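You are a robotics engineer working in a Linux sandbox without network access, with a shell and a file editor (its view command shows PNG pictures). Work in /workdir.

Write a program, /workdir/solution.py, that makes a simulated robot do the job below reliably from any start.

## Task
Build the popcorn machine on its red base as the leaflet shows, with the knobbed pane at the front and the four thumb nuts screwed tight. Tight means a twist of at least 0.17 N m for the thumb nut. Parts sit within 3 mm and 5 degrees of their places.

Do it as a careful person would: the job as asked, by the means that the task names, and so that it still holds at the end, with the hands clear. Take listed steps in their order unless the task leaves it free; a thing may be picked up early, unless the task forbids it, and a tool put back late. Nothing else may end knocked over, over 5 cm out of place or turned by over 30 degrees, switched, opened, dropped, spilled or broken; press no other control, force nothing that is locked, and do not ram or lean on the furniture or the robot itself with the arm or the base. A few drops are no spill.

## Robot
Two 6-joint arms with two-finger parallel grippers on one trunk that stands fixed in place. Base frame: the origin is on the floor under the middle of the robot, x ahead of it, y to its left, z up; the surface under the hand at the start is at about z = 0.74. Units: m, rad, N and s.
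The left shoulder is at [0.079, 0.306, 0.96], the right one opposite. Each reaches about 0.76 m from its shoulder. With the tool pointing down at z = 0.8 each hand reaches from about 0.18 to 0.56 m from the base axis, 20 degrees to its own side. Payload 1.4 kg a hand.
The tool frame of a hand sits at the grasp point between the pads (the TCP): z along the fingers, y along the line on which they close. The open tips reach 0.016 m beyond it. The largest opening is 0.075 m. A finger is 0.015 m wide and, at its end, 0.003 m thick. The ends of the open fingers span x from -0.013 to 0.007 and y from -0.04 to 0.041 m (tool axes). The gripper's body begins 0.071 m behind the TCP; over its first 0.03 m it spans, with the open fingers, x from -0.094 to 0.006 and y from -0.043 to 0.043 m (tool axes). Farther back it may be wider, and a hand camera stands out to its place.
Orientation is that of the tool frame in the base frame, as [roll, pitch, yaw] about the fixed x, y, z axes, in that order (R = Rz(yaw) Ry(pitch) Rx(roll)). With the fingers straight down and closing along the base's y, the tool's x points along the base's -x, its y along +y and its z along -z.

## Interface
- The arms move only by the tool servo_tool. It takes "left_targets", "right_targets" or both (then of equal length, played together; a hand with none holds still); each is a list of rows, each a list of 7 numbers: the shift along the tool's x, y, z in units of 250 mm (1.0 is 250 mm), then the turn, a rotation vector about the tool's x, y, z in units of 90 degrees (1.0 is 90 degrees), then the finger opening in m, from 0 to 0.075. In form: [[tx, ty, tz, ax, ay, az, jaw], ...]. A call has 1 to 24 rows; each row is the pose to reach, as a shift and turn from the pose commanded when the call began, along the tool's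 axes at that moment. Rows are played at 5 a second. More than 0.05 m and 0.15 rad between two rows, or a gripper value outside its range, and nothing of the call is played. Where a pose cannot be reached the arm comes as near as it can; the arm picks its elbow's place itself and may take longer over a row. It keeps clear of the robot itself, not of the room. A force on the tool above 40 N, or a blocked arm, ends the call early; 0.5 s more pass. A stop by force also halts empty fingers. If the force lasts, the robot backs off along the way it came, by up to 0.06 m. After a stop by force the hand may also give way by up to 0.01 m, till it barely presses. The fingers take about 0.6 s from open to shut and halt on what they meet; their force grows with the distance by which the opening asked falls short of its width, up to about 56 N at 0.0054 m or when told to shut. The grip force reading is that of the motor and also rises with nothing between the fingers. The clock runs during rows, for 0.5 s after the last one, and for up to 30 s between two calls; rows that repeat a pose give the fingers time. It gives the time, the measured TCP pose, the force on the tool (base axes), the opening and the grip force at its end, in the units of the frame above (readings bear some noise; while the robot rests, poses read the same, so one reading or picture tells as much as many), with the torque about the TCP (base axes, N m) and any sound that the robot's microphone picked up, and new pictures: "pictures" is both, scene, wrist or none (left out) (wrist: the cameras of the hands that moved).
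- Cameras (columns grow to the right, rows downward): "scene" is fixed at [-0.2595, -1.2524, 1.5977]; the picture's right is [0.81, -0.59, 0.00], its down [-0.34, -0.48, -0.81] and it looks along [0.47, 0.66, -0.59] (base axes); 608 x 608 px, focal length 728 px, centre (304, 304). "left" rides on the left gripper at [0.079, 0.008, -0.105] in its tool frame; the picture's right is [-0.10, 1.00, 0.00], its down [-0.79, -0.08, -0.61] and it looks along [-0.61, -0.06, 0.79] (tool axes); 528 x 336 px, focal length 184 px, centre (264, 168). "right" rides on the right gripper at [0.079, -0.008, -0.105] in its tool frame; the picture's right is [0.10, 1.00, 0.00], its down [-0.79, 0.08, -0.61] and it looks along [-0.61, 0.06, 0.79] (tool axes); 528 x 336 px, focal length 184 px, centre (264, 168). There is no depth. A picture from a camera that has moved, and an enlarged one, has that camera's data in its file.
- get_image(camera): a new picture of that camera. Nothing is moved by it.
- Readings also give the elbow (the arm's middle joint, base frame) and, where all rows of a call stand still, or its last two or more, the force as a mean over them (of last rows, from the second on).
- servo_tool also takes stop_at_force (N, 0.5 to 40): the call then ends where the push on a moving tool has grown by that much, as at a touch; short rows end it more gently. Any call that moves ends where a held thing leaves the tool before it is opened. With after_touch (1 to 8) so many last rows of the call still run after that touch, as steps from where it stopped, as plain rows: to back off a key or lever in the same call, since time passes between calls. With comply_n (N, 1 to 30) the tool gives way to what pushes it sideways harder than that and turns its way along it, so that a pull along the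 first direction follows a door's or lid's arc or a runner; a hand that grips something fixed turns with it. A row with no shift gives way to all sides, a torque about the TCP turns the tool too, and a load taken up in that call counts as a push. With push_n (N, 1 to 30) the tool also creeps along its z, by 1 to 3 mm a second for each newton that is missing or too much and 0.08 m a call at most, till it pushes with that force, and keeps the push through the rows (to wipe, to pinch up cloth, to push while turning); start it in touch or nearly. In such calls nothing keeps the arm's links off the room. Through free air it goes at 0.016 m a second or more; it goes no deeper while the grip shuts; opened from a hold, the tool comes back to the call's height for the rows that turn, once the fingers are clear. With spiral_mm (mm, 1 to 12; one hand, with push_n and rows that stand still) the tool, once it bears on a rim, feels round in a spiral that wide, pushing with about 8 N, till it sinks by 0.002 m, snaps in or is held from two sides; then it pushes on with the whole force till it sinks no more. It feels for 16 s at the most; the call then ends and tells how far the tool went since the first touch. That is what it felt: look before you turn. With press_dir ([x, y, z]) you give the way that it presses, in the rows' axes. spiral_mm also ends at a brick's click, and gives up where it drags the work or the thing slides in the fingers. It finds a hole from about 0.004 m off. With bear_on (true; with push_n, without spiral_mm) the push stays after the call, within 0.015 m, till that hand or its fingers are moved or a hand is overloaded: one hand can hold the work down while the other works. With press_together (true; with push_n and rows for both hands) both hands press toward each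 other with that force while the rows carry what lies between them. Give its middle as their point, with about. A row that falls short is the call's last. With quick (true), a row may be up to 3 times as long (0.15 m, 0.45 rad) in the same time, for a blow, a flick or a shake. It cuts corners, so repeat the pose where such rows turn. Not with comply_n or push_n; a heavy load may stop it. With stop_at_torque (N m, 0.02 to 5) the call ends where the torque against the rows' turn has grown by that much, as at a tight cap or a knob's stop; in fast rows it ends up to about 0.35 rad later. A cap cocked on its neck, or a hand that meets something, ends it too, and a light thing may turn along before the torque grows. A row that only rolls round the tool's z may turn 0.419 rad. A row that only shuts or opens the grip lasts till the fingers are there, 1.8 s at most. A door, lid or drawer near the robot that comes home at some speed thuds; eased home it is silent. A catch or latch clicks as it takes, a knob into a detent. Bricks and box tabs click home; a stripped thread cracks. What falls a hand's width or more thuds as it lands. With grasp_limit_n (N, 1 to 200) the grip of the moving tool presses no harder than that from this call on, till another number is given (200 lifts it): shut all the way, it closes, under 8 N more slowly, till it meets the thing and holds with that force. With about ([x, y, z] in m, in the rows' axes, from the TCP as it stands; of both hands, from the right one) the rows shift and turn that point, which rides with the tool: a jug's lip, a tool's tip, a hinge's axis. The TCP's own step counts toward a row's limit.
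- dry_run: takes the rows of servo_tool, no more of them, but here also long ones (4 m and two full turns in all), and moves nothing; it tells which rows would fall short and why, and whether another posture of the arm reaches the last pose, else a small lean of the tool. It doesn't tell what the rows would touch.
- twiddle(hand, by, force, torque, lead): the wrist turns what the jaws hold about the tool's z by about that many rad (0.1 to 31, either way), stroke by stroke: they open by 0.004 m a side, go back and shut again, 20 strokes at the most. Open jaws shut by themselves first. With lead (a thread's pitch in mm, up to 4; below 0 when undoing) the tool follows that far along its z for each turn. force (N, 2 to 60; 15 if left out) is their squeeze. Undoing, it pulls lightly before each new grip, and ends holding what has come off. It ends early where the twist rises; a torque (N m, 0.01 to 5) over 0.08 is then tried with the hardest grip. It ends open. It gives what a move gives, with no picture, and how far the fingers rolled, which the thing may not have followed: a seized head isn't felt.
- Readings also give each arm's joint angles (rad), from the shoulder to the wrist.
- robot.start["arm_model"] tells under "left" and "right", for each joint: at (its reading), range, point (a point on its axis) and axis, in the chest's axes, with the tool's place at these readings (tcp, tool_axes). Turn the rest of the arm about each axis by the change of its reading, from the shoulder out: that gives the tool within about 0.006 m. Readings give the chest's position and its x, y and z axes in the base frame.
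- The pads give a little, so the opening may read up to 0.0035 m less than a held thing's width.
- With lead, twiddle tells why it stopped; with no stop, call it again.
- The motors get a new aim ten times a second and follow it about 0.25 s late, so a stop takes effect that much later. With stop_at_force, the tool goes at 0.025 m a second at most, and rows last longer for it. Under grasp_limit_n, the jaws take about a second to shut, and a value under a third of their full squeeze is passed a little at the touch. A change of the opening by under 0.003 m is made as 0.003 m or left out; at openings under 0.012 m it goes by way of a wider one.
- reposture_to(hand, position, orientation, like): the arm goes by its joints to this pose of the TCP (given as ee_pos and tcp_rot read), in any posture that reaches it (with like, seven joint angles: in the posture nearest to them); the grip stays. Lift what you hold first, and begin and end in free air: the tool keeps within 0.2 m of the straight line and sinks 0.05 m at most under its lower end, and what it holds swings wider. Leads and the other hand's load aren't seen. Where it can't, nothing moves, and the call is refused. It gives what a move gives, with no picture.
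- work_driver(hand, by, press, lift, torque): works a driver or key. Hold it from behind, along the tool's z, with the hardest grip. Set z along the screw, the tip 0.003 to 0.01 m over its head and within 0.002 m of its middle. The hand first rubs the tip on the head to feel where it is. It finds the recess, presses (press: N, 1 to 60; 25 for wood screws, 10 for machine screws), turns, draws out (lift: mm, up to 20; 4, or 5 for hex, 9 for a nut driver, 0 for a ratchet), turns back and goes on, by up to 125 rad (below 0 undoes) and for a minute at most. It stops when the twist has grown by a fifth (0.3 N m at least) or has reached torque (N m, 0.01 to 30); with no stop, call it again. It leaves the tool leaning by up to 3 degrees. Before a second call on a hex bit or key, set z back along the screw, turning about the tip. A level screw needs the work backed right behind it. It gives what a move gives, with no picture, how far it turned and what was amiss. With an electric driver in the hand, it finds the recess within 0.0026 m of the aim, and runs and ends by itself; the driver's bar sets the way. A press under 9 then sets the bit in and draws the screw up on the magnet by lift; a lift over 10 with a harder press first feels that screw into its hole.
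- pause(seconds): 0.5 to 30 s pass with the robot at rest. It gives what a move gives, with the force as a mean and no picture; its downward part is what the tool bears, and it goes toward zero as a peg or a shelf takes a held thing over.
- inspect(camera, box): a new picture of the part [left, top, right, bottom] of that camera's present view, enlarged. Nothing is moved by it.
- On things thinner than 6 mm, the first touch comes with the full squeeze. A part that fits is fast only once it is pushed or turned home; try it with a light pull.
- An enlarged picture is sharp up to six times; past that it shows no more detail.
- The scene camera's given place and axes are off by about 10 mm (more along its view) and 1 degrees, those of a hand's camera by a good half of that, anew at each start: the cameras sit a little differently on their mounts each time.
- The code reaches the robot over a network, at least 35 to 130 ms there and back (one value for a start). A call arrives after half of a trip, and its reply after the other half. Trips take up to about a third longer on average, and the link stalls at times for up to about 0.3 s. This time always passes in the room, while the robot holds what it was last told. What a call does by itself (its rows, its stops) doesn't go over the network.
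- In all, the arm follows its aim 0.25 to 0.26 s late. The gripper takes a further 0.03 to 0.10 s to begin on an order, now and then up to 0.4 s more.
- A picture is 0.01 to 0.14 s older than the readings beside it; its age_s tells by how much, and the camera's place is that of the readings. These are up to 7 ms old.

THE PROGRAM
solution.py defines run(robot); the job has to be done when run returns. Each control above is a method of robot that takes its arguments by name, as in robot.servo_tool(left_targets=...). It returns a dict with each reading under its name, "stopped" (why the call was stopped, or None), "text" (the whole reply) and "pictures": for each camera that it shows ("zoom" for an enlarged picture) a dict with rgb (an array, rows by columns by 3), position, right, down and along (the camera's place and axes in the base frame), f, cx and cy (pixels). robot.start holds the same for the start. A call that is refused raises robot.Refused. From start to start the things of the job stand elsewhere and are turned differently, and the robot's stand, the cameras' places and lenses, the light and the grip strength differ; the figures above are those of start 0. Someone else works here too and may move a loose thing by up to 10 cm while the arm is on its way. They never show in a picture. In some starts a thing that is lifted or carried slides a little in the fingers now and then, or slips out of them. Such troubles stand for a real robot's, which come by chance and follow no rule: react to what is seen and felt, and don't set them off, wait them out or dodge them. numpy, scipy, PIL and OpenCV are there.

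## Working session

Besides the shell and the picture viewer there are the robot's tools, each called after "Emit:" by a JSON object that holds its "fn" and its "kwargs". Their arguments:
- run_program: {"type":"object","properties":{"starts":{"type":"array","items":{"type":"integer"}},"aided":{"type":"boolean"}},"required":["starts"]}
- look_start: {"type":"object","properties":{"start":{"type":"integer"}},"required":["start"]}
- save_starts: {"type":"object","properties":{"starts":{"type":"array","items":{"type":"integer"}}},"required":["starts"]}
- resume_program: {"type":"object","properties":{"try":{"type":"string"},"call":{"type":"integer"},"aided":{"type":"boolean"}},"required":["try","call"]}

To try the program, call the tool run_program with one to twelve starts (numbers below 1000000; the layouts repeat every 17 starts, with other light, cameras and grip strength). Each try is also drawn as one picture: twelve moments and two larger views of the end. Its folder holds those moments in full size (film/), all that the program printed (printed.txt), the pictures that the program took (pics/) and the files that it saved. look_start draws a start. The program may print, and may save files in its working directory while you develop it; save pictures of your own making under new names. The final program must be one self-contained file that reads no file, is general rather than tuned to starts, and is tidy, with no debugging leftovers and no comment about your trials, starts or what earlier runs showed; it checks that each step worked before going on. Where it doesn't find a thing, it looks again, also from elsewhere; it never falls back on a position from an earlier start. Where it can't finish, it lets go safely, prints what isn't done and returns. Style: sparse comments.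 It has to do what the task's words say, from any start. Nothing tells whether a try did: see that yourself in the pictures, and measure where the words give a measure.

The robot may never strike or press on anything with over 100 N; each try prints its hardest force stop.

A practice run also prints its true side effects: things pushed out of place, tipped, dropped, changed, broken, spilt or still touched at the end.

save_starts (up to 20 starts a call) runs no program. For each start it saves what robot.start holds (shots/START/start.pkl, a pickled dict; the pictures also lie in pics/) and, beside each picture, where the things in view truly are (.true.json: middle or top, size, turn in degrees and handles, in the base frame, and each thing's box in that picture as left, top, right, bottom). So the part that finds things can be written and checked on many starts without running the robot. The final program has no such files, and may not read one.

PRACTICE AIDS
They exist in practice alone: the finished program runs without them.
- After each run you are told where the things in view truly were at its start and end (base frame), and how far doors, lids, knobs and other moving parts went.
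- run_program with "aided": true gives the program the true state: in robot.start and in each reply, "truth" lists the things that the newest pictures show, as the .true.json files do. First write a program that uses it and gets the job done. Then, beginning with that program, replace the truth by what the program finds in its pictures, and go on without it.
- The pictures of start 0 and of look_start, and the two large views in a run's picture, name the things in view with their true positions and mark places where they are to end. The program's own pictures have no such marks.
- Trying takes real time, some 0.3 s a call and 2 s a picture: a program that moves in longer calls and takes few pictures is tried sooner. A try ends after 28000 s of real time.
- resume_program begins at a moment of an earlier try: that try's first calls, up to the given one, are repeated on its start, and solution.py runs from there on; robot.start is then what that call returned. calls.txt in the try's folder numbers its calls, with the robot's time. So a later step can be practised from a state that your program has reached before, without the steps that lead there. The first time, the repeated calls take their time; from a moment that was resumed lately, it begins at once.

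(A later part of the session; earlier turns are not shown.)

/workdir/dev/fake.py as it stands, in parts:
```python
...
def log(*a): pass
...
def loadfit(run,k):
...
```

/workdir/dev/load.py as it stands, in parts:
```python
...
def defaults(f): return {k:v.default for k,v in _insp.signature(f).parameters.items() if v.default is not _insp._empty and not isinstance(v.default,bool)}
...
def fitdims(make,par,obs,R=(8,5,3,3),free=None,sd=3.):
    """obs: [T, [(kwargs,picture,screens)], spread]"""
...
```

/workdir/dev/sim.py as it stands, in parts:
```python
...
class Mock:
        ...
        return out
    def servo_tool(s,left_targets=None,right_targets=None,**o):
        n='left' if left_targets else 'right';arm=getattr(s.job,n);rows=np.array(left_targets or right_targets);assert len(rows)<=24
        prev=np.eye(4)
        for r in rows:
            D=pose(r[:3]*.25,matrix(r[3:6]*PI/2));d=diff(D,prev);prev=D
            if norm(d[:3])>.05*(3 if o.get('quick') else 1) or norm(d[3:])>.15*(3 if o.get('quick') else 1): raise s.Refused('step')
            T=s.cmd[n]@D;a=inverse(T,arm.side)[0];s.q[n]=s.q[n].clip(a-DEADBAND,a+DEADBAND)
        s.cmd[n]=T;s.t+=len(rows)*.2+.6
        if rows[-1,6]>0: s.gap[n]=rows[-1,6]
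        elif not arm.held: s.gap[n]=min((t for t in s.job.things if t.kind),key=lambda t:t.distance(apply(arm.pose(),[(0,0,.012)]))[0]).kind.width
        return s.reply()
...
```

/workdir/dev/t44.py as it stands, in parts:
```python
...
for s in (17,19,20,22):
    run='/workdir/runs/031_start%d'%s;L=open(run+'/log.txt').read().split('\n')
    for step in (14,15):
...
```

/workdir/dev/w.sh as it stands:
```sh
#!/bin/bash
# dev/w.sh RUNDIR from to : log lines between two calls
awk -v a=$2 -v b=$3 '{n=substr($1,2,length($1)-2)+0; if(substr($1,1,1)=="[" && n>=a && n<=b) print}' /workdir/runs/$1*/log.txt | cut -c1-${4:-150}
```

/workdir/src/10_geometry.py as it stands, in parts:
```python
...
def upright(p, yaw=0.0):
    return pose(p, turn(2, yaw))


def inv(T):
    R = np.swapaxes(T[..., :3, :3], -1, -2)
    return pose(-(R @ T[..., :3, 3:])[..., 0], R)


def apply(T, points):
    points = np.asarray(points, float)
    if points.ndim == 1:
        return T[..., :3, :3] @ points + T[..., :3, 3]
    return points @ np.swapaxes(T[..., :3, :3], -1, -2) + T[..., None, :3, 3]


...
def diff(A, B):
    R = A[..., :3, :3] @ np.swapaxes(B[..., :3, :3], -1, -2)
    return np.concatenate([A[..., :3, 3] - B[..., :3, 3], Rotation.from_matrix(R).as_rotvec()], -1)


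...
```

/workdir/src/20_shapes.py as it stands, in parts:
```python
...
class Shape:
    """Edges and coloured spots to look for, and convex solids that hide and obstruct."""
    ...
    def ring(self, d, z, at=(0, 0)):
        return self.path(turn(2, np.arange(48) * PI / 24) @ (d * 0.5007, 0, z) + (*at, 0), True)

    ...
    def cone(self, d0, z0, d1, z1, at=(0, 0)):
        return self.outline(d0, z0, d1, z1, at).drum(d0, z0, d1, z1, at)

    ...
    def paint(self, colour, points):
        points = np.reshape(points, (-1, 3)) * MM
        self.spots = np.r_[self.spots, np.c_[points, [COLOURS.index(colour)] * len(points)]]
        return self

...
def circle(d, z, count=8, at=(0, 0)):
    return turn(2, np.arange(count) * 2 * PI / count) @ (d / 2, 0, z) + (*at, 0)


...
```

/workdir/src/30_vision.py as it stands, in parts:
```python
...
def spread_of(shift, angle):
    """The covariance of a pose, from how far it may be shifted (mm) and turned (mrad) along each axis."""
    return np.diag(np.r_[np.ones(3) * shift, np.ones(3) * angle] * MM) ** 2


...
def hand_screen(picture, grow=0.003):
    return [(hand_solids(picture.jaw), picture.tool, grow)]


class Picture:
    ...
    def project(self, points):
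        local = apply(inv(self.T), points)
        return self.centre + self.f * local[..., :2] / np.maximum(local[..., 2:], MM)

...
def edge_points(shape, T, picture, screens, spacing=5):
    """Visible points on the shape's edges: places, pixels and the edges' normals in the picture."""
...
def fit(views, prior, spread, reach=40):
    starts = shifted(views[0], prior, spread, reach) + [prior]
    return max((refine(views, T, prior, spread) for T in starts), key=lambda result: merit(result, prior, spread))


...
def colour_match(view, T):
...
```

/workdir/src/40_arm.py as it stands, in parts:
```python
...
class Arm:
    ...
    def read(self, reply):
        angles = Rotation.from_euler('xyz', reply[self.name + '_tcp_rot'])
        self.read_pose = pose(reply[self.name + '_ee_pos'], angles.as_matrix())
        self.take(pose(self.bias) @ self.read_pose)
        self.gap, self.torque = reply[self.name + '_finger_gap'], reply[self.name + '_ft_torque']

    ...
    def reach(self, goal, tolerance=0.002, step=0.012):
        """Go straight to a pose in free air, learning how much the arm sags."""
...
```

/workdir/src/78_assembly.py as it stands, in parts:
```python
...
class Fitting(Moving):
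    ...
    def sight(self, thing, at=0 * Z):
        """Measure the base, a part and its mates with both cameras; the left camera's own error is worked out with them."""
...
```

View /workdir/tmp/x.png

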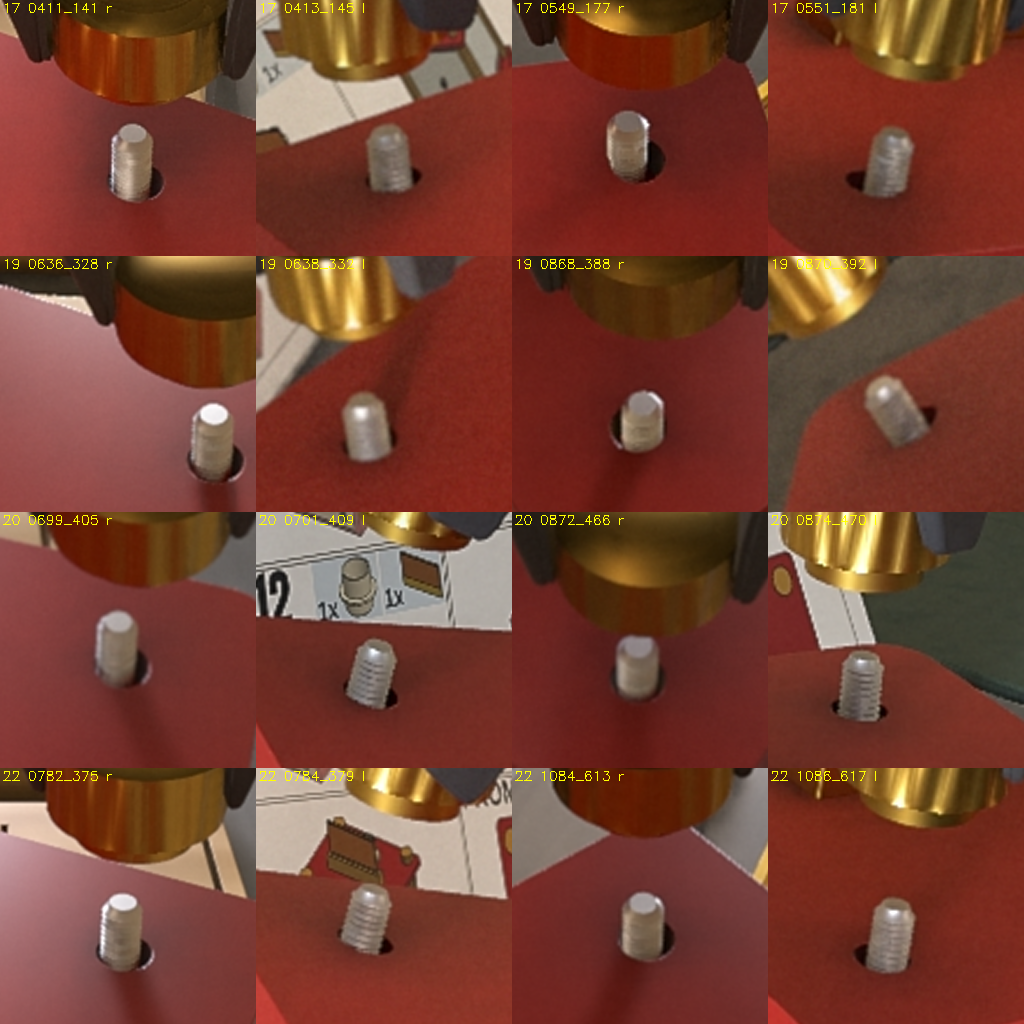

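```bash
cd /workdir && grep -E "wring|stroke |  ! |PLACED|TROUBLE" runs/031_start17/log.txt | awk '{n=substr($1,2,length($1)-2)+0; if(n>1133) print}' | sed 's/servo_tool//; s/; the commanded pose is now the measured one//' | cut -c1-100 | awk 'NR%4==1 || /!|PLACED|TROUBLE/' | tail -22; for x in "20 745 802" "22 975 1014"; do set -- $x; echo == $1; dev/w.sh 031_start$1 $2 $3 220 | grep -v "   fit\|leans\|sight\|CHECK" | sed 's/servo_tool//; s/; the commanded pose is now the measured one//' | cut -c1-120 | tail -12; done
```

```text
[1166]   stroke 0 24 [0.04, -0.1, 0.09] 24.4 [-9.   9.8  0.3 36.1 36.8 16.7]
[1168]   !  {'heard': 'thud'}
[1172] TROUBLE the nut is not where it was persist>install>tighten>pinch:2000
[1220] TROUBLE the nut could not be brought within reach persist>install>fetch:1586
[1221] TROUBLE the nut could not be brought within reach persist>install>fetch:1586
[1222] TROUBLE the nut could not be brought within reach persist>install>fetch:1586
[1256] PLACED cup [ -0.8  -0.7   0.3 -11.   -6.3   1.1] 0.31
== 20
[760]   stroke 4 21 [-0.01, 0.01, 0.06] 23.8 [ 0.1  0.3  3.3  4.9 -3.5  0.8]
[764]   stroke 5 21 [0.0, 0.04, 0.08] 23.8 [ -0.9   0.4   3.7   6.1 -10.    9.1]
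[768]   stroke 6 21 [0.0, 0.03, 0.05] 23.8 [-1.   0.8  3.7  6.9 -9.9  5.1]
[772]   stroke 7 21 [0.04, 0.06, 0.08] 23.6 [-0.7  0.4  3.9  5.4 -6.3  7.9]
[776]   stroke 8 21 [0.09, 0.11, 0.05] 23.8 [-0.3  1.   4.4  2.6 -5.3  8.8]
[780]   stroke 9 21 [0.07, 0.09, 0.11] 23.8 [-0.9  1.   2.9  9.7 -8.3  7.9]
[784]   stroke 10 21 [0.03, -0.01, 0.12] 23.8 [-0.2  0.6  3.7  8.  -9.5  6. ]
[788]   stroke 11 21 [-0.02, 0.07, 0.06] 23.8 [-1.   0.6  3.7 11.  -6.1  9.6]
[792]   stroke 12 21 [0.01, 0.05, 0.13] 23.8 [-1.   0.9  3.6  9.8 -8.4  9. ]
[796]   !  {'stopped': 'stopped in row 14 (right hand): the torque grew by the amount asked'}
[796]   stroke 13 21 [-0.09, 0.08, -0.08] 23.8 [ -7.9  -5.1  -1.   -8.6  11.6 901.3]
[801] TROUBLE the nut is not where it was persist>install>tighten>pinch:2000
== 22
[976]   stroke 7 19 [-0.01, 0.04, 0.1] 24.3 [-1.1  0.5 -2.5  3.9  6.2  8.3]
[980]   stroke 8 19 [0.03, 0.06, 0.08] 24.1 [-0.7  0.1 -3.1  5.9  3.   8.5]
[984]   stroke 9 19 [0.06, 0.06, 0.11] 24.3 [-1.6  0.8 -2.2  5.1  6.5  9. ]
[988]   stroke 10 19 [0.07, 0.0, 0.08] 24.1 [-1.   1.  -2.   7.5  4.3  7.5]
[992]   stroke 11 19 [0.03, 0.09, 0.08] 24.1 [-0.9  0.5 -2.1 -2.7  1.3  9.1]
[996]   stroke 12 19 [0.0, 0.05, 0.09] 24.3 [-1.3  0.8 -2.   6.2  3.   6.5]
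[1000]   stroke 13 19 [0.02, 0.05, 0.07] 23.8 [-0.7  0.4 -2.7  3.3  4.3  4.7]
[1004]   stroke 14 19 [0.05, 0.02, 0.08] 24.3 [-1.3  0.8 -3.4  5.6  6.1  7.6]
[1008]   !  {'stopped': 'stopped in row 6 (right hand): the torque grew by the amount asked'}
[1008]   stroke 15 19 [0.06, 0.02, -0.08] 23.8 [  -2.6   -6.5   -4.    -8.4  -34.7 1848. ]
[1013] TROUBLE the nut is not where it was persist>install>tighten>pinch:2000
```

```bash
cd /workdir && for x in "18 395 455" "20 575 680"; do set -- $x; echo == $1; dev/w.sh 031_start$1 $2 $3 220 | grep -v "   fit\|sight\|CHECK" | sed 's/array//g; s/servo_tool//' | cut -c1-110 | awk '/leans/{l=$0;next} /stirred/{ if(l) print l; l=""} {print}' | head -36; done
```

```text
== 18
[395] hover [ 0.1 -5.7  1.3 -3.4  0.3 11.1]
[400] hover [-0.5 -4.1  0.4 -2.1 -1.   1.1]
[405] hover [ 1.9 -0.4 -2.3  3.3 -5.3  0.8]
[410] hover [-0.6  0.3 -0.6 -2.  -1.4 -0.6]
[410]    leans [([0.7, 0.4]), ([0.5, 1.2]), ([-0.4,  0.6]), ([0.1, 1.7])]
[412]   stirred [-0.2  0.1  0.9 -4.1  3.3 -0.1]
[413]   stirred [-1.3  1.1  0.6 -3.8  4.2 -5.1]
[414]   stirred [-1.4  0.6  0.7 -1.   7.3  1.5]
[415]   stirred [-1.3  1.2  0.1  4.6  4.7  8.6]
[416]   stirred [-1.5  0.2 -0.1  6.2  4.8  0.9]
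[422] hover [-1.  -0.2  0.4  5.5  0.4  2. ]
[422]    leans [([1.1, 0.6]), ([0.7, 1.5]), ([-0.4,  0.6]), ([0.2, 1.7])]
[424]   stirred [-0.4  0.4  0.5 -3.3  3.   0.2]
[425]   stirred [-0.3  0.4  0.3 -3.2  5.1  0.8]
[426]   stirred [-3.1  2.  -0.  -2.9  8.1 -8.4]
[427]   stirred [-3.2  0.3 -0.3 -4.   7.8 -7.8]
[428]   stirred [-3.1  0.5 -0.5 -1.1  9.9 -5.9]
[434] hover [-0.   0.2  0.  -0.1 -2.  -3.3]
[434]    leans [([1.2, 0.7]), ([0.9, 1.7]), ([-0.6,  0.7]), ([0.3, 1.6])]
[436]   stirred [-0.5  0.  -0.  -4.   3.8  1. ]
[437]   stirred [-0.9  0.1 -0.2 -5.4  5.9 -4.2]
[438]   stirred [-0.9  1.5 -0.9  7.8  4.3 -0. ]
[439]   stirred [-2.9  0.3  0.  -4.   9.7 -3.5]
[440]   stirred [-1.1 -0.2 -0.2 -5.2  7.  -4.3]
[446] hover [ 0.7 -0.2 -1.8 -0.9 -3.9 -1.6]
[446]    leans [([1.3, 0.9]), ([0.9, 1.7]), ([-0.7,  0.8]), ([0.2, 1.7])]
[448]   stirred [-1.9 -0.7 -0.2 -5.1  5.3 -4.3]
[449]   stirred [ -2.5   0.2  -0.6  -3.3  10.3 -11. ]
[450]   stirred [-2.5  0.6 -1.1  6.3  6.8  5.1]
[451]   stirred [-2.1  0.7 -1.   1.1  8.8 -3.2]
[452]   stirred [-2.8 -0.5 -0.8 -4.7  8.3 -5.9]
[454] TROUBLE the roof did not go in persist>install>seat:2064
[455] direct roof 0.64
== 20
[577] hover [-4.7 -0.2  2.5  9.9  7.2  0.3]
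[582] hover [-2.9 -2.2 -0.9  1.2 -3.8 -0.5]
[587] hover [-1.6 -1.9  0.2 -2.4 -3.2  3.9]
[592] hover [-0.3  0.1  0.3 -1.2  1.1 -0.1]
[592]    leans [([1. , 0.4]), ([-0.4,  2.7]), ([-0.3,  1.2]), ([-0.7,  1.9])]
[594]   stirred [ 3.9 -0.2  0.9 -2.4 -0.6 -6.7]
[595]   stirred [ 1.8 -0.6  0.6 -0.5 -1.5 -1.4]
[596]   stirred [-0.1  1.1  0.4 -2.1 -2.5 -3.9]
[597]   stirred [ 0.1 -1.2  0.5 -1.1 -3.3  1.3]
[598]   stirred [ 1.2  0.2  0.2 -2.1 -3.4 -0.9]
[604] hover [-0.1  1.6  1.3  5.2  3.7 -2.6]
[604]    leans [([0.7, 0.9]), ([-0.5,  2.6]), ([-0.4,  1.4]), ([-0.5,  2. ])]
[606]   stirred [ 2.  -0.5  0.9 -0.5  0.6 -4. ]
[607]   stirred [ 0.8 -0.1  0.3 -2.6  0.8 -4.2]
[608]   stirred [ 0.6 -0.8  0.5 -2.2 -1.1 -3.5]
[609]   stirred [-0.6  1.1  0.4 -2.3 -1.1 -3.6]
[610]   stirred [ 0.7 -1.9  0.6 -3.1 -0.1 -2.3]
[616] hover [ 0.6  0.5 -2.  -0.7 -5.   4.6]
[616]    leans [([0.8, 1. ]), ([-0.5,  2.7]), ([-0.3,  1.4]), ([-0.7,  2.2])]
[618]   stirred [ 3.9 -1.3  1.2 -1.3 -4.  -8.7]
[619]   stirred [ 2.  -0.7  0.8 -2.2 -2.  -7.8]
[620]   stirred [ 2.5 -1.9  0.8 -3.  -3.7 -9.1]
[621]   stirred [ 1.5 -1.6  0.7 -2.9 -2.5 -4.8]
[622]   stirred [  3.8  -1.9   0.9  -3.1  -3.7 -10.2]
[628] hover [ 0.7  0.7  1.   2.8  1.3 -4.5]
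[628]    leans [([0.8, 1. ]), ([-0.6,  2.7]), ([-0.5,  1.7]), ([-0.8,  2.5])]
[630]   stirred [ 2.  -2.9  0.4  1.7 -1.3 -6. ]
[631]   stirred [-0.2 -1.6  0.1 -2.3 -1.4 -5.3]
[632]   stirred [ 0.8 -1.3  0.1 -3.3 -0.8 -2.2]
[633]   stirred [-1.3 -1.4 -1.2 -2.3 10.9 -9.9]
[634]   stirred [-3.7 -1.  -1.7 -1.8 18.3 -9.9]
[636] TROUBLE the roof did not go in persist>install>seat:2064
[637] direct roof 0.67
[639] view left 0.35 0.9 0.06 0.0
[646] hover [-0.3  1.1 -0.5 -0.8 -3.2 -1.9]
[651] hover [ 0.6 -0.7 -2.1  0.4 -5.9  2. ]
```

```bash
cd /workdir
dev/w.sh 031_start21 128 160 200 | grep -v "CHECK" | cut -c1-170; grep -n "left the tool\|thud" runs/02[5-9]*/log.txt runs/03*/log.txt | cut -c1-110; sed -n '150,157p' runs/031_start21/calls.txt | cut -c1-150
```

```text
[128] gap base 7.5
[128] drag 0 [0. 0. 0.] [ 0.  0. -2.  0.  0. -0.] 0.0075
[129] drag 2 [-0.2  0.3  4. ] [ -1.1   2.5  -0.5  -2.  -49.2 -38.1] 0.008
[130] drag 5 [-2.3 -0.3  7. ] [  0.1   3.4  -0.1  10.2 -34.1 -38.5] 0.008
[131] drag 8 [-4.3 -1.4  9. ] [ -1.3   3.9   0.1  15.9 -17.4 -49.5] 0.0077
[132] drag 11 [-5.3 -2.5  9. ] [ -1.5   3.1   0.1  18.5 -22.2 -54.1] 0.0077
[133] drag 15 [-7. -4.  9.] [  1.8   0.8   0.5  16.3 -16.5 -41.8] 0.0077
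[134] drag 19 [-8.1 -4.9  9. ] [  2.1  -0.1   1.2   8.  -14.  -39.7] 0.0077
[135] drag 22 [-8.7 -5.1  9. ] [ -2.1  -1.    1.5   8.  -18.1 -45.3] 0.0077
[136] drag 24 [-9.6 -5.2  9. ] [  1.2  -1.3   1.7   3.3  -1.6 -36.5] 0.0075
[139] view right 0.24 0.28 0.0 0.0
[141]    fit 0141_10 base/r 0.89 0.97 [ 1.1 -1.1 -0.5  3.5 -0.5 -3.3]
[141] base [ 410.3 -193.5  787.7] 0.4222812492737671 [  2.9  -4.6  -0.5   3.5  -0.5 -38.5]
[141] STEP 5 ('post', (np.int64(-80), np.int64(65), -27), 0, 27) wall 254 cpu 47 sim 234
[141] direct post 1.29
[144]    fit 0144_11 post/r 0.68 0.54 [-1.2  0.8  0.7 -0.1  0.   2.8]
[146]    fit 0146_12 post/r 0.82 0.56 [-0.1 -0.1  4.1 -0.2 -0.  -5.6]
[149] gap post 19.5
[153]    fit 0153_13 post/r 0.89 0.51 [-0.2 -0.4  0.4 -0.  -0.  -1.2]
[154]   ! servo_tool {'stopped': 'stopped in row 5 (right hand): the held thing left the tool; the commanded pose is now the measured one', 'heard': 'thud'}
[155] TROUBLE the post is not where it was persist>install>seat>approach>travel>glide>send:731
[160] view left 0.27 0.36 0.25 0.0
runs/029_start18/log.txt:9:[94]   ! servo_tool {'stopped': 'stopped in row 3 (right hand): the held thing left
runs/029_start19/log.txt:9:[96]   ! servo_tool {'stopped': 'stopped in row 3 (right hand): the held thing left
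runs/029_start19/log.txt:11:[97]   ! servo_tool {'stopped': 'stopped in row 5 (right hand): the held thing lef
runs/029_start21/log.txt:109:[244]   ! servo_tool {'stopped': 'stopped in row 4 (right hand): the held thing l
runs/030_start18/log.txt:139:[258]   ! servo_tool {'heard': 'thud'}
runs/030_start22/log.txt:625:[733]   ! servo_tool {'stopped': 'stopped in row 15 (right hand): the held thing 
runs/031_start17/log.txt:1559:[1168]   ! servo_tool {'heard': 'thud'}
runs/031_start18/log.txt:1290:[1032]   ! servo_tool {'stopped': 'stopped in row 6 (right hand): the held thing
runs/031_start18/log.txt:1318:[1113]   ! servo_tool {'stopped': 'stopped in row 1 (right hand): the held thing
runs/031_start18/log.txt:1333:[1132]   ! servo_tool {'stopped': 'stopped in row 2 (right hand): the held thing
runs/031_start18/log.txt:1350:[1153]   ! servo_tool {'stopped': 'stopped in row 2 (right hand): the held thing
runs/031_start18/log.txt:1363:[1169]   ! servo_tool {'stopped': 'stopped in row 2 (right hand): the held thing
runs/031_start18/log.txt:1368:[1185]   ! servo_tool {'stopped': 'stopped in row 8 (right hand): the held thing
runs/031_start18/log.txt:1445:[1296]   ! servo_tool {'stopped': 'stopped in row 9 (right hand): the held thing
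runs/031_start19/log.txt:692:[736]   ! servo_tool {'stopped': 'stopped in row 2 (right hand): the held thing l
runs/031_start19/log.txt:713:[761]   ! servo_tool {'stopped': 'stopped in row 2 (right hand): the held thing l
runs/031_start19/log.txt:727:[779]   ! servo_tool {'stopped': 'stopped in row 2 (right hand): the held thing l
runs/031_start19/log.txt:763:[819]   ! servo_tool {'stopped': 'stopped in row 2 (right hand): the held thing l
runs/031_start21/log.txt:44:[154]   ! servo_tool {'stopped': 'stopped in row 5 (right hand): the held thing le
150 247.8 s servo_tool
151 248.9 s servo_tool
152 250.0 s servo_tool
153 250.1 s inspect
154 253.0 s servo_tool
155 253.2 s get_image
156 254.6 s servo_tool
157 256.1 s servo_tool
```

```bash
cd /workdir && dev/w.sh 029_start18 85 100 200 | cut -c1-150; echo; dev/w.sh 029_start19 85 100 200 | cut -c1-150; echo; dev/w.sh 029_start21 232 250 200 | cut -c1-150; echo; dev/w.sh 031_start19 730 742 200 | cut -c1-150; echo; cat runs/031_start21/printed.txt | head; grep -c "gap " runs/02[5-9]*/log.txt runs/03*/log.txt | awk -F: '{s+=$2} END{print s" grasps"}'
```

```text
[87] leaflet [ 710.  -455.   738.7] 2584 0.15611495677300863
[87] CHECKPOINT learn time 114
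[87] DRAG wall 171 cpu 41 sim 114
[87] drag plan 6.59 [ 416.9 -150.1  788.7] 0.8423890090449337 [('pane rack', np.float64(13.0)), ('knobbed pane', np.float64(22.0)), ('lid', np.float64
[87] relay cup right 0.78 [ 305.6 -658.7  738.7] [ 0.  0. 39.] [ 0.1  0.2 -1. ]
[90]    fit 0090_1 cup/r 0.51 0.94 [-1.2  1.8  0.5 -0.  -0.2  0.6]
[92]    fit 0092_2 cup/r 0.48 0.62 [ 0.4  0.4  0.6  0.  -0.1  0.1]
[94]   ! servo_tool {'stopped': 'stopped in row 3 (right hand): the held thing left the tool; the commanded pose is now the measured one'}
[94] gap cup 38.2
[97]    fit 0097_3 cup/r 0.50 0.79 [-3.7 -5.1  0.2  9.7 -3.3 -0. ]
[99]    fit 0099_4 cup/r 0.49 0.78 [-0.6  0.1  0.3  1.1  1.2 -0.7]

[89] leaflet [ 650.  -602.5  738.2] 4419 0.15755128898345055
[89] CHECKPOINT learn time 124
[89] DRAG wall 199 cpu 42 sim 124
[89] drag plan 5.91 [ 389.7 -234.4  788.2] 0.2510421326894674 [('pane rack', np.float64(25.0)), ('lid', np.float64(-16.0)), ('cup', np.float64(19.0)),
[89] relay cup right 0.85 [ 381.7 -488.5  738.2] [ 0.  0. 39.] [ 0.1  0.1 -1. ]
[92]    fit 0092_1 cup/r 0.59 0.96 [-0.6  0.1  1.4 -0.1  0.1  2.8]
[94]    fit 0094_2 cup/r 0.52 0.80 [-0.4  0.   0.4  0.1 -0.3  0.1]
[96]   ! servo_tool {'stopped': 'stopped in row 3 (right hand): the held thing left the tool; the commanded pose is now the measured one'}
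[96] gap cup 44.7
[97]   ! servo_tool {'stopped': 'stopped in row 5 (right hand): the held thing left the tool; the commanded pose is now the measured one'}
[98] CHECKPOINT trouble_0098 time 168
[98] TROUBLE the cup is not where it was persist>bring_base>relay>pick>reach>line>steer>send:721

[234]    fit 0234_40 post/r 0.60 0.79 [ -0.1   4.4   0.8   2.1   4.5 -12.5]
[237]    fit 0237_41 post/r 0.66 0.88 [ 0.1 -1.   0.4  1.1  1.6  0.9]
[240] gap post 19.5
[243]    fit 0243_42 post/r 0.68 0.72 [  0.3  -0.3 -28.5  17.8 -20.1   1.8]
[244]   ! servo_tool {'stopped': 'stopped in row 4 (right hand): the held thing left the tool; the commanded pose is now the measured one'}
[245] CHECKPOINT trouble_0245 time 406
[245] TROUBLE the post is not where it was persist>install>fetch>pick>reach>line>steer>send:721
[249] view left 0.26 0.72 0.0

[733]    wring 0 27 [-0.08, 0.13, -0.05] [1.1 3.4 9.4] 22.0
[734]    wring 35 68 [0.03, 0.17, 0.04] [1.1 4.3 9.8] 21.5
[735]    wring 70 89 [0.06, 0.1, 0.05] [1.5 4.4 9.9] 21.2
[736]   ! servo_tool {'stopped': 'stopped in row 2 (right hand): the held thing left the tool; the commanded pose is now the measured one'}
[736]    wring 105 132 [-0.03, 0.01, 0.02] [ 3.7  4.8 14.5] 0.0
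[737]    wring 140 141 [-0.05, 0.05, 0.05] [ 3.1  3.4 13.3] 0.0
[738]    wring 175 170 [0.05, 0.08, 0.06] [ 3.4  3.2 13.1] 0.0
[739]    wring 210 206 [0.07, 0.08, 0.06] [ 2.9  3.8 13.3] 0.0
[740]    wring 245 241 [0.0, 0.06, 0.03] [ 3.   3.6 13.2] 0.0
[741]    wring 280 275 [0.04, 0.08, 0.05] [ 2.6  3.7 13. ] 0.0
[742]    wring 315 312 [0.08, 0.03, 0.07] [ 2.7  3.6 13. ] 0.0

187 grasps
```

View /workdir/runs/031_start21/trouble_0154.jpg

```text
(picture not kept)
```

```bash
cd /workdir && cat dev/t42.py dev/fake.py | cut -c1-260
```

```text
exec(open('/workdir/dev/fake.py').read())
def pane(a=118,t=3,h=129,s=12,g0=17,g1=19,ts=3.1):
    sh=Shape().block(a,t,0,h,opaque=False)
    for z0,z1 in((0,s),(g0,g1),(h-g1,h-g0),(h-s,h)): sh.box(a,ts,z0,z1)
    for x,y in CORNERS*(a/2,t/2): sh.path([(x,y,g1),(x,y,h-g1)])
    return sh
import re
obs=[]
for run in('030_start20','030_start21'):
    for l in open('runs/%s/log.txt'%run):
        m=re.search(r'fit \d+_(\d+) narrow pane/l (\S+)',l)
        if m and float(m[2])>.6 and len(obs)<24:
            n,T,prior,sc,views=loadfit(run,m[1]);obs.append([T,[({},p,s) for _,p,s in views],[.004]*3+[.03]*3])
print(len(obs));par=defaults(pane);r=fitdims(pane,par,obs,R=(4,3,3,3),free=['s','g0','g1','a']);print(r)
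exec(open('/workdir/dev/load.py').read())
import time,types
def log(*a): pass
def fakejob(path='/workdir/runs/013_start7/cp_learn.pkl',cls=None):
    n,things,arms,rest,start=pickle.load(open(path,'rb'));robot=types.SimpleNamespace(start=start);job=(cls or Job)(robot);vars(job).update(rest)
    for d in things:
        t=Thing(d['name'],None,None);vars(t).update(d);job.things.append(t)
        if d['shape'] is None: t.kind=KINDS[t.name];t.shape=t.kind.shape
        else: t.kind=None;t.shape=Shape();vars(t.shape).update(d['shape'])
    def deref(c): return c and(getattr(job,c[1]) if c[0]=='arm' else job.things[c[1]])
    for t in job.things: t.carrier=deref(t.carrier)
    for k,d in arms.items(): a=getattr(job,k);vars(a).update(d);a.held=deref(a.held)
    job.base=job.named('base')[0];return job
from lay import layout
NAMES={'popcorn machine base':'base','steel pan':'pan','heater ring':'heater','popping pot':'pot','brass stirrer':'stirrer','popping pot lid':'lid','corner post':'post','serving pane':'knobbed pane','machine roof':'roof','popcorn sign':'sign','kernel cup':'cup
def fakeworld(k):
    job=fakejob();job.things=[];job.table=.74
    for a in(job.left,job.right): a.offset=a.offset*0
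    for t in layout(k):
        n=NAMES.get(t['name'],t['name']);c=t['centre'];yaw=np.radians(t['yaw'])
        if n=='sign':
            R=upright((c[0],c[1],.74),yaw)
            for (name,rack,_,slots),T in zip(RACKS,(R,upright((c[0]+.1,c[1]+.155,.74),yaw))):
                job.things.append(Thing(name,rack,T))
                for kind,at in slots: job.add(kind,T@pose(np.array(at)*MM))
            job.table_edge=c[0]-.138
        elif n in KINDS and 'pane' not in n and n!='post': job.add(n,upright((c[0],c[1],.74+KINDS[n].floor+.002*(n=='roof')),yaw))
    job.base=job.named('base')[0];return job
def loadfit(run,k):
    f=sorted(glob.glob('/workdir/runs/%s*/fits/*_%s.pkl'%(run,k)))[0];d=pickle.load(open(f,'rb'));name,T,prior,score,pics=d[:5];views=[]
    shape=KINDS[name[:-2]].shape if name[:-2] in KINDS else KINDS['base'].shape
    for rgb,fo,c,PT,tl,jaw,grey,sc in pics:
        p=Picture.__new__(Picture);p.rgb,p.f,p.centre,p.T,p.tool,p.jaw=rgb,fo,c,PT,tl,jaw;p.size=np.array(rgb.shape[1::-1]);p.smooth=cv2.GaussianBlur(rgb.astype(np.float32),(0,0),.7);p.arm=types.SimpleNamespace(grey=grey)
        scr=[]
        for so,op,ST,g in sc:
            s=Shape();s.solids,s.opaque=so,op;scr.append((s,ST,g))
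        views.append((shape,p,scr))
    return name,T,prior,score,views
```

```bash
cd /workdir && cat > dev/t45.py <<'E'
exec(open('/workdir/dev/fake.py').read())
import re
np.set_printoptions(precision=1,suppress=True)
def stud(d=5.9,z1=7.3,top=3.8,h=9,z0=0):
    return Shape().cone(d,z0,d,z1).cone(d,z1,top,h).ring(top,h).ring(d,z0).paint('steel',circle(d,4)).paint('steel',circle(2,h,4))
obs=[];ims=[]
for s in (17,19,20,22):
    run='031_start%d'%s;L=open('runs/%s/log.txt'%run).read().split('\n')
    for step in (14,15):
        i=next(i for i,l in enumerate(L) if 'STEP %d'%step in l)
        for cam in 'rl':
            k=next(l.split()[2] for l in L[i:] if ' post/'+cam in l).split('_')[1]
            n,T,prior,sc,views=loadfit(run,k);prior=upright(apply(prior,(0,0,.165)));sh=stud()
            v=[(sh,p,hand_screen(p,.0015)) for _,p,scr in views[1:]]
            T,score=fit(v,prior,spread_of((2.5,2.5,2),3),50)[:2];print(s,step,cam,round(score,2),round(colour_match(v[0],T),2),diff(T,prior)*1000)
            obs.append([T,[({},p,s_) for _,p,s_ in v],[.003]*3+[.003]*3])
r=fitdims(stud,defaults(stud),obs,R=(4,3,3,3),free=['z1','top','h']);print(r)
sh=stud(**{k:v for k,v in (r[0] if isinstance(r,tuple) else r).items()}) if 0 else stud()
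for T,vs,_ in obs:
    p=vs[0][1];u,v=p.project(apply(T,(0,0,.005)));h=p.f/apply(inv(p.T),T[:3,3])[2]*.009;M=np.array([[-96/h,0,96+u*96/h],[0,-96/h,96+v*96/h]])
    im=cv2.warpAffine(p.rgb,M,(192,192),flags=cv2.INTER_CUBIC)
    for q in edge_points(sh,T,p,(),3)[1]: x,y=M@[*q,1];cv2.circle(im,(int(x),int(y)),1,(0,255,255),-1)
    ims.append(im)
cv2.imwrite('tmp/x.png',np.vstack([np.hstack(ims[k:k+8]) for k in (0,8)])[...,::-1])
E
python dev/t45.py 2>&1 | tail -22
```

```text
17 14 r 0.6 0.93 [ 0.5 -1.3  0.2 -0.   0.1 -0. ]
17 14 l 0.53 0.87 [-0.2  0.1 -0.2 -0.   0.   0. ]
17 15 r 0.56 0.96 [-1.6 -1.   1.1 -0.  -0.  -0. ]
17 15 l 0.61 0.79 [ 0.   0.3 -0.5  0.  -0.  -0. ]
19 14 r 0.16 0.29 [ 6.6 -0.3 -0.4  0.   0.1 -0. ]
19 14 l 0.53 0.92 [ 2.6  2.5 -1.  -0.1  0.   0. ]
19 15 r 0.49 0.95 [ 1.4 -2.1 -0.7  0.   0.   0. ]
19 15 l 0.59 0.89 [ 2.2 -0.9  1.3  0.   0.1 -0. ]
20 14 r 0.5 0.94 [-1.1  2.2  1.8  0.  -0.   0. ]
20 14 l 0.53 0.89 [ 0.2  0.6 -0.7 -0.  -0.   0. ]
20 15 r 0.63 0.94 [-0.1 -1.1  0.   0.1  0.1  0. ]
20 15 l 0.51 0.7 [ 3.2  3.3 -1.7 -0.1  0.  -0. ]
22 14 r 0.66 0.93 [-0.9 -1.4 -0.1  0.  -0.1  0. ]
22 14 l 0.55 0.93 [ 1.5  0.8  0.6 -0.   0.   0. ]
22 15 r 0.64 0.95 [ 0.9 -0.8 -0.1  0.1 -0.  -0. ]
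22 15 l 0.7 0.93 [-0.5  0.8 -0.7 -0.   0.  -0. ]
z1=6.78(0.29), top=3.91(0.10), h=8.38(0.10)
{'d': 5.9, 'z1': np.float64(6.780974676494463), 'top': np.float64(3.9122206288022086), 'h': np.float64(8.38116699723733), 'z0': 0}
```

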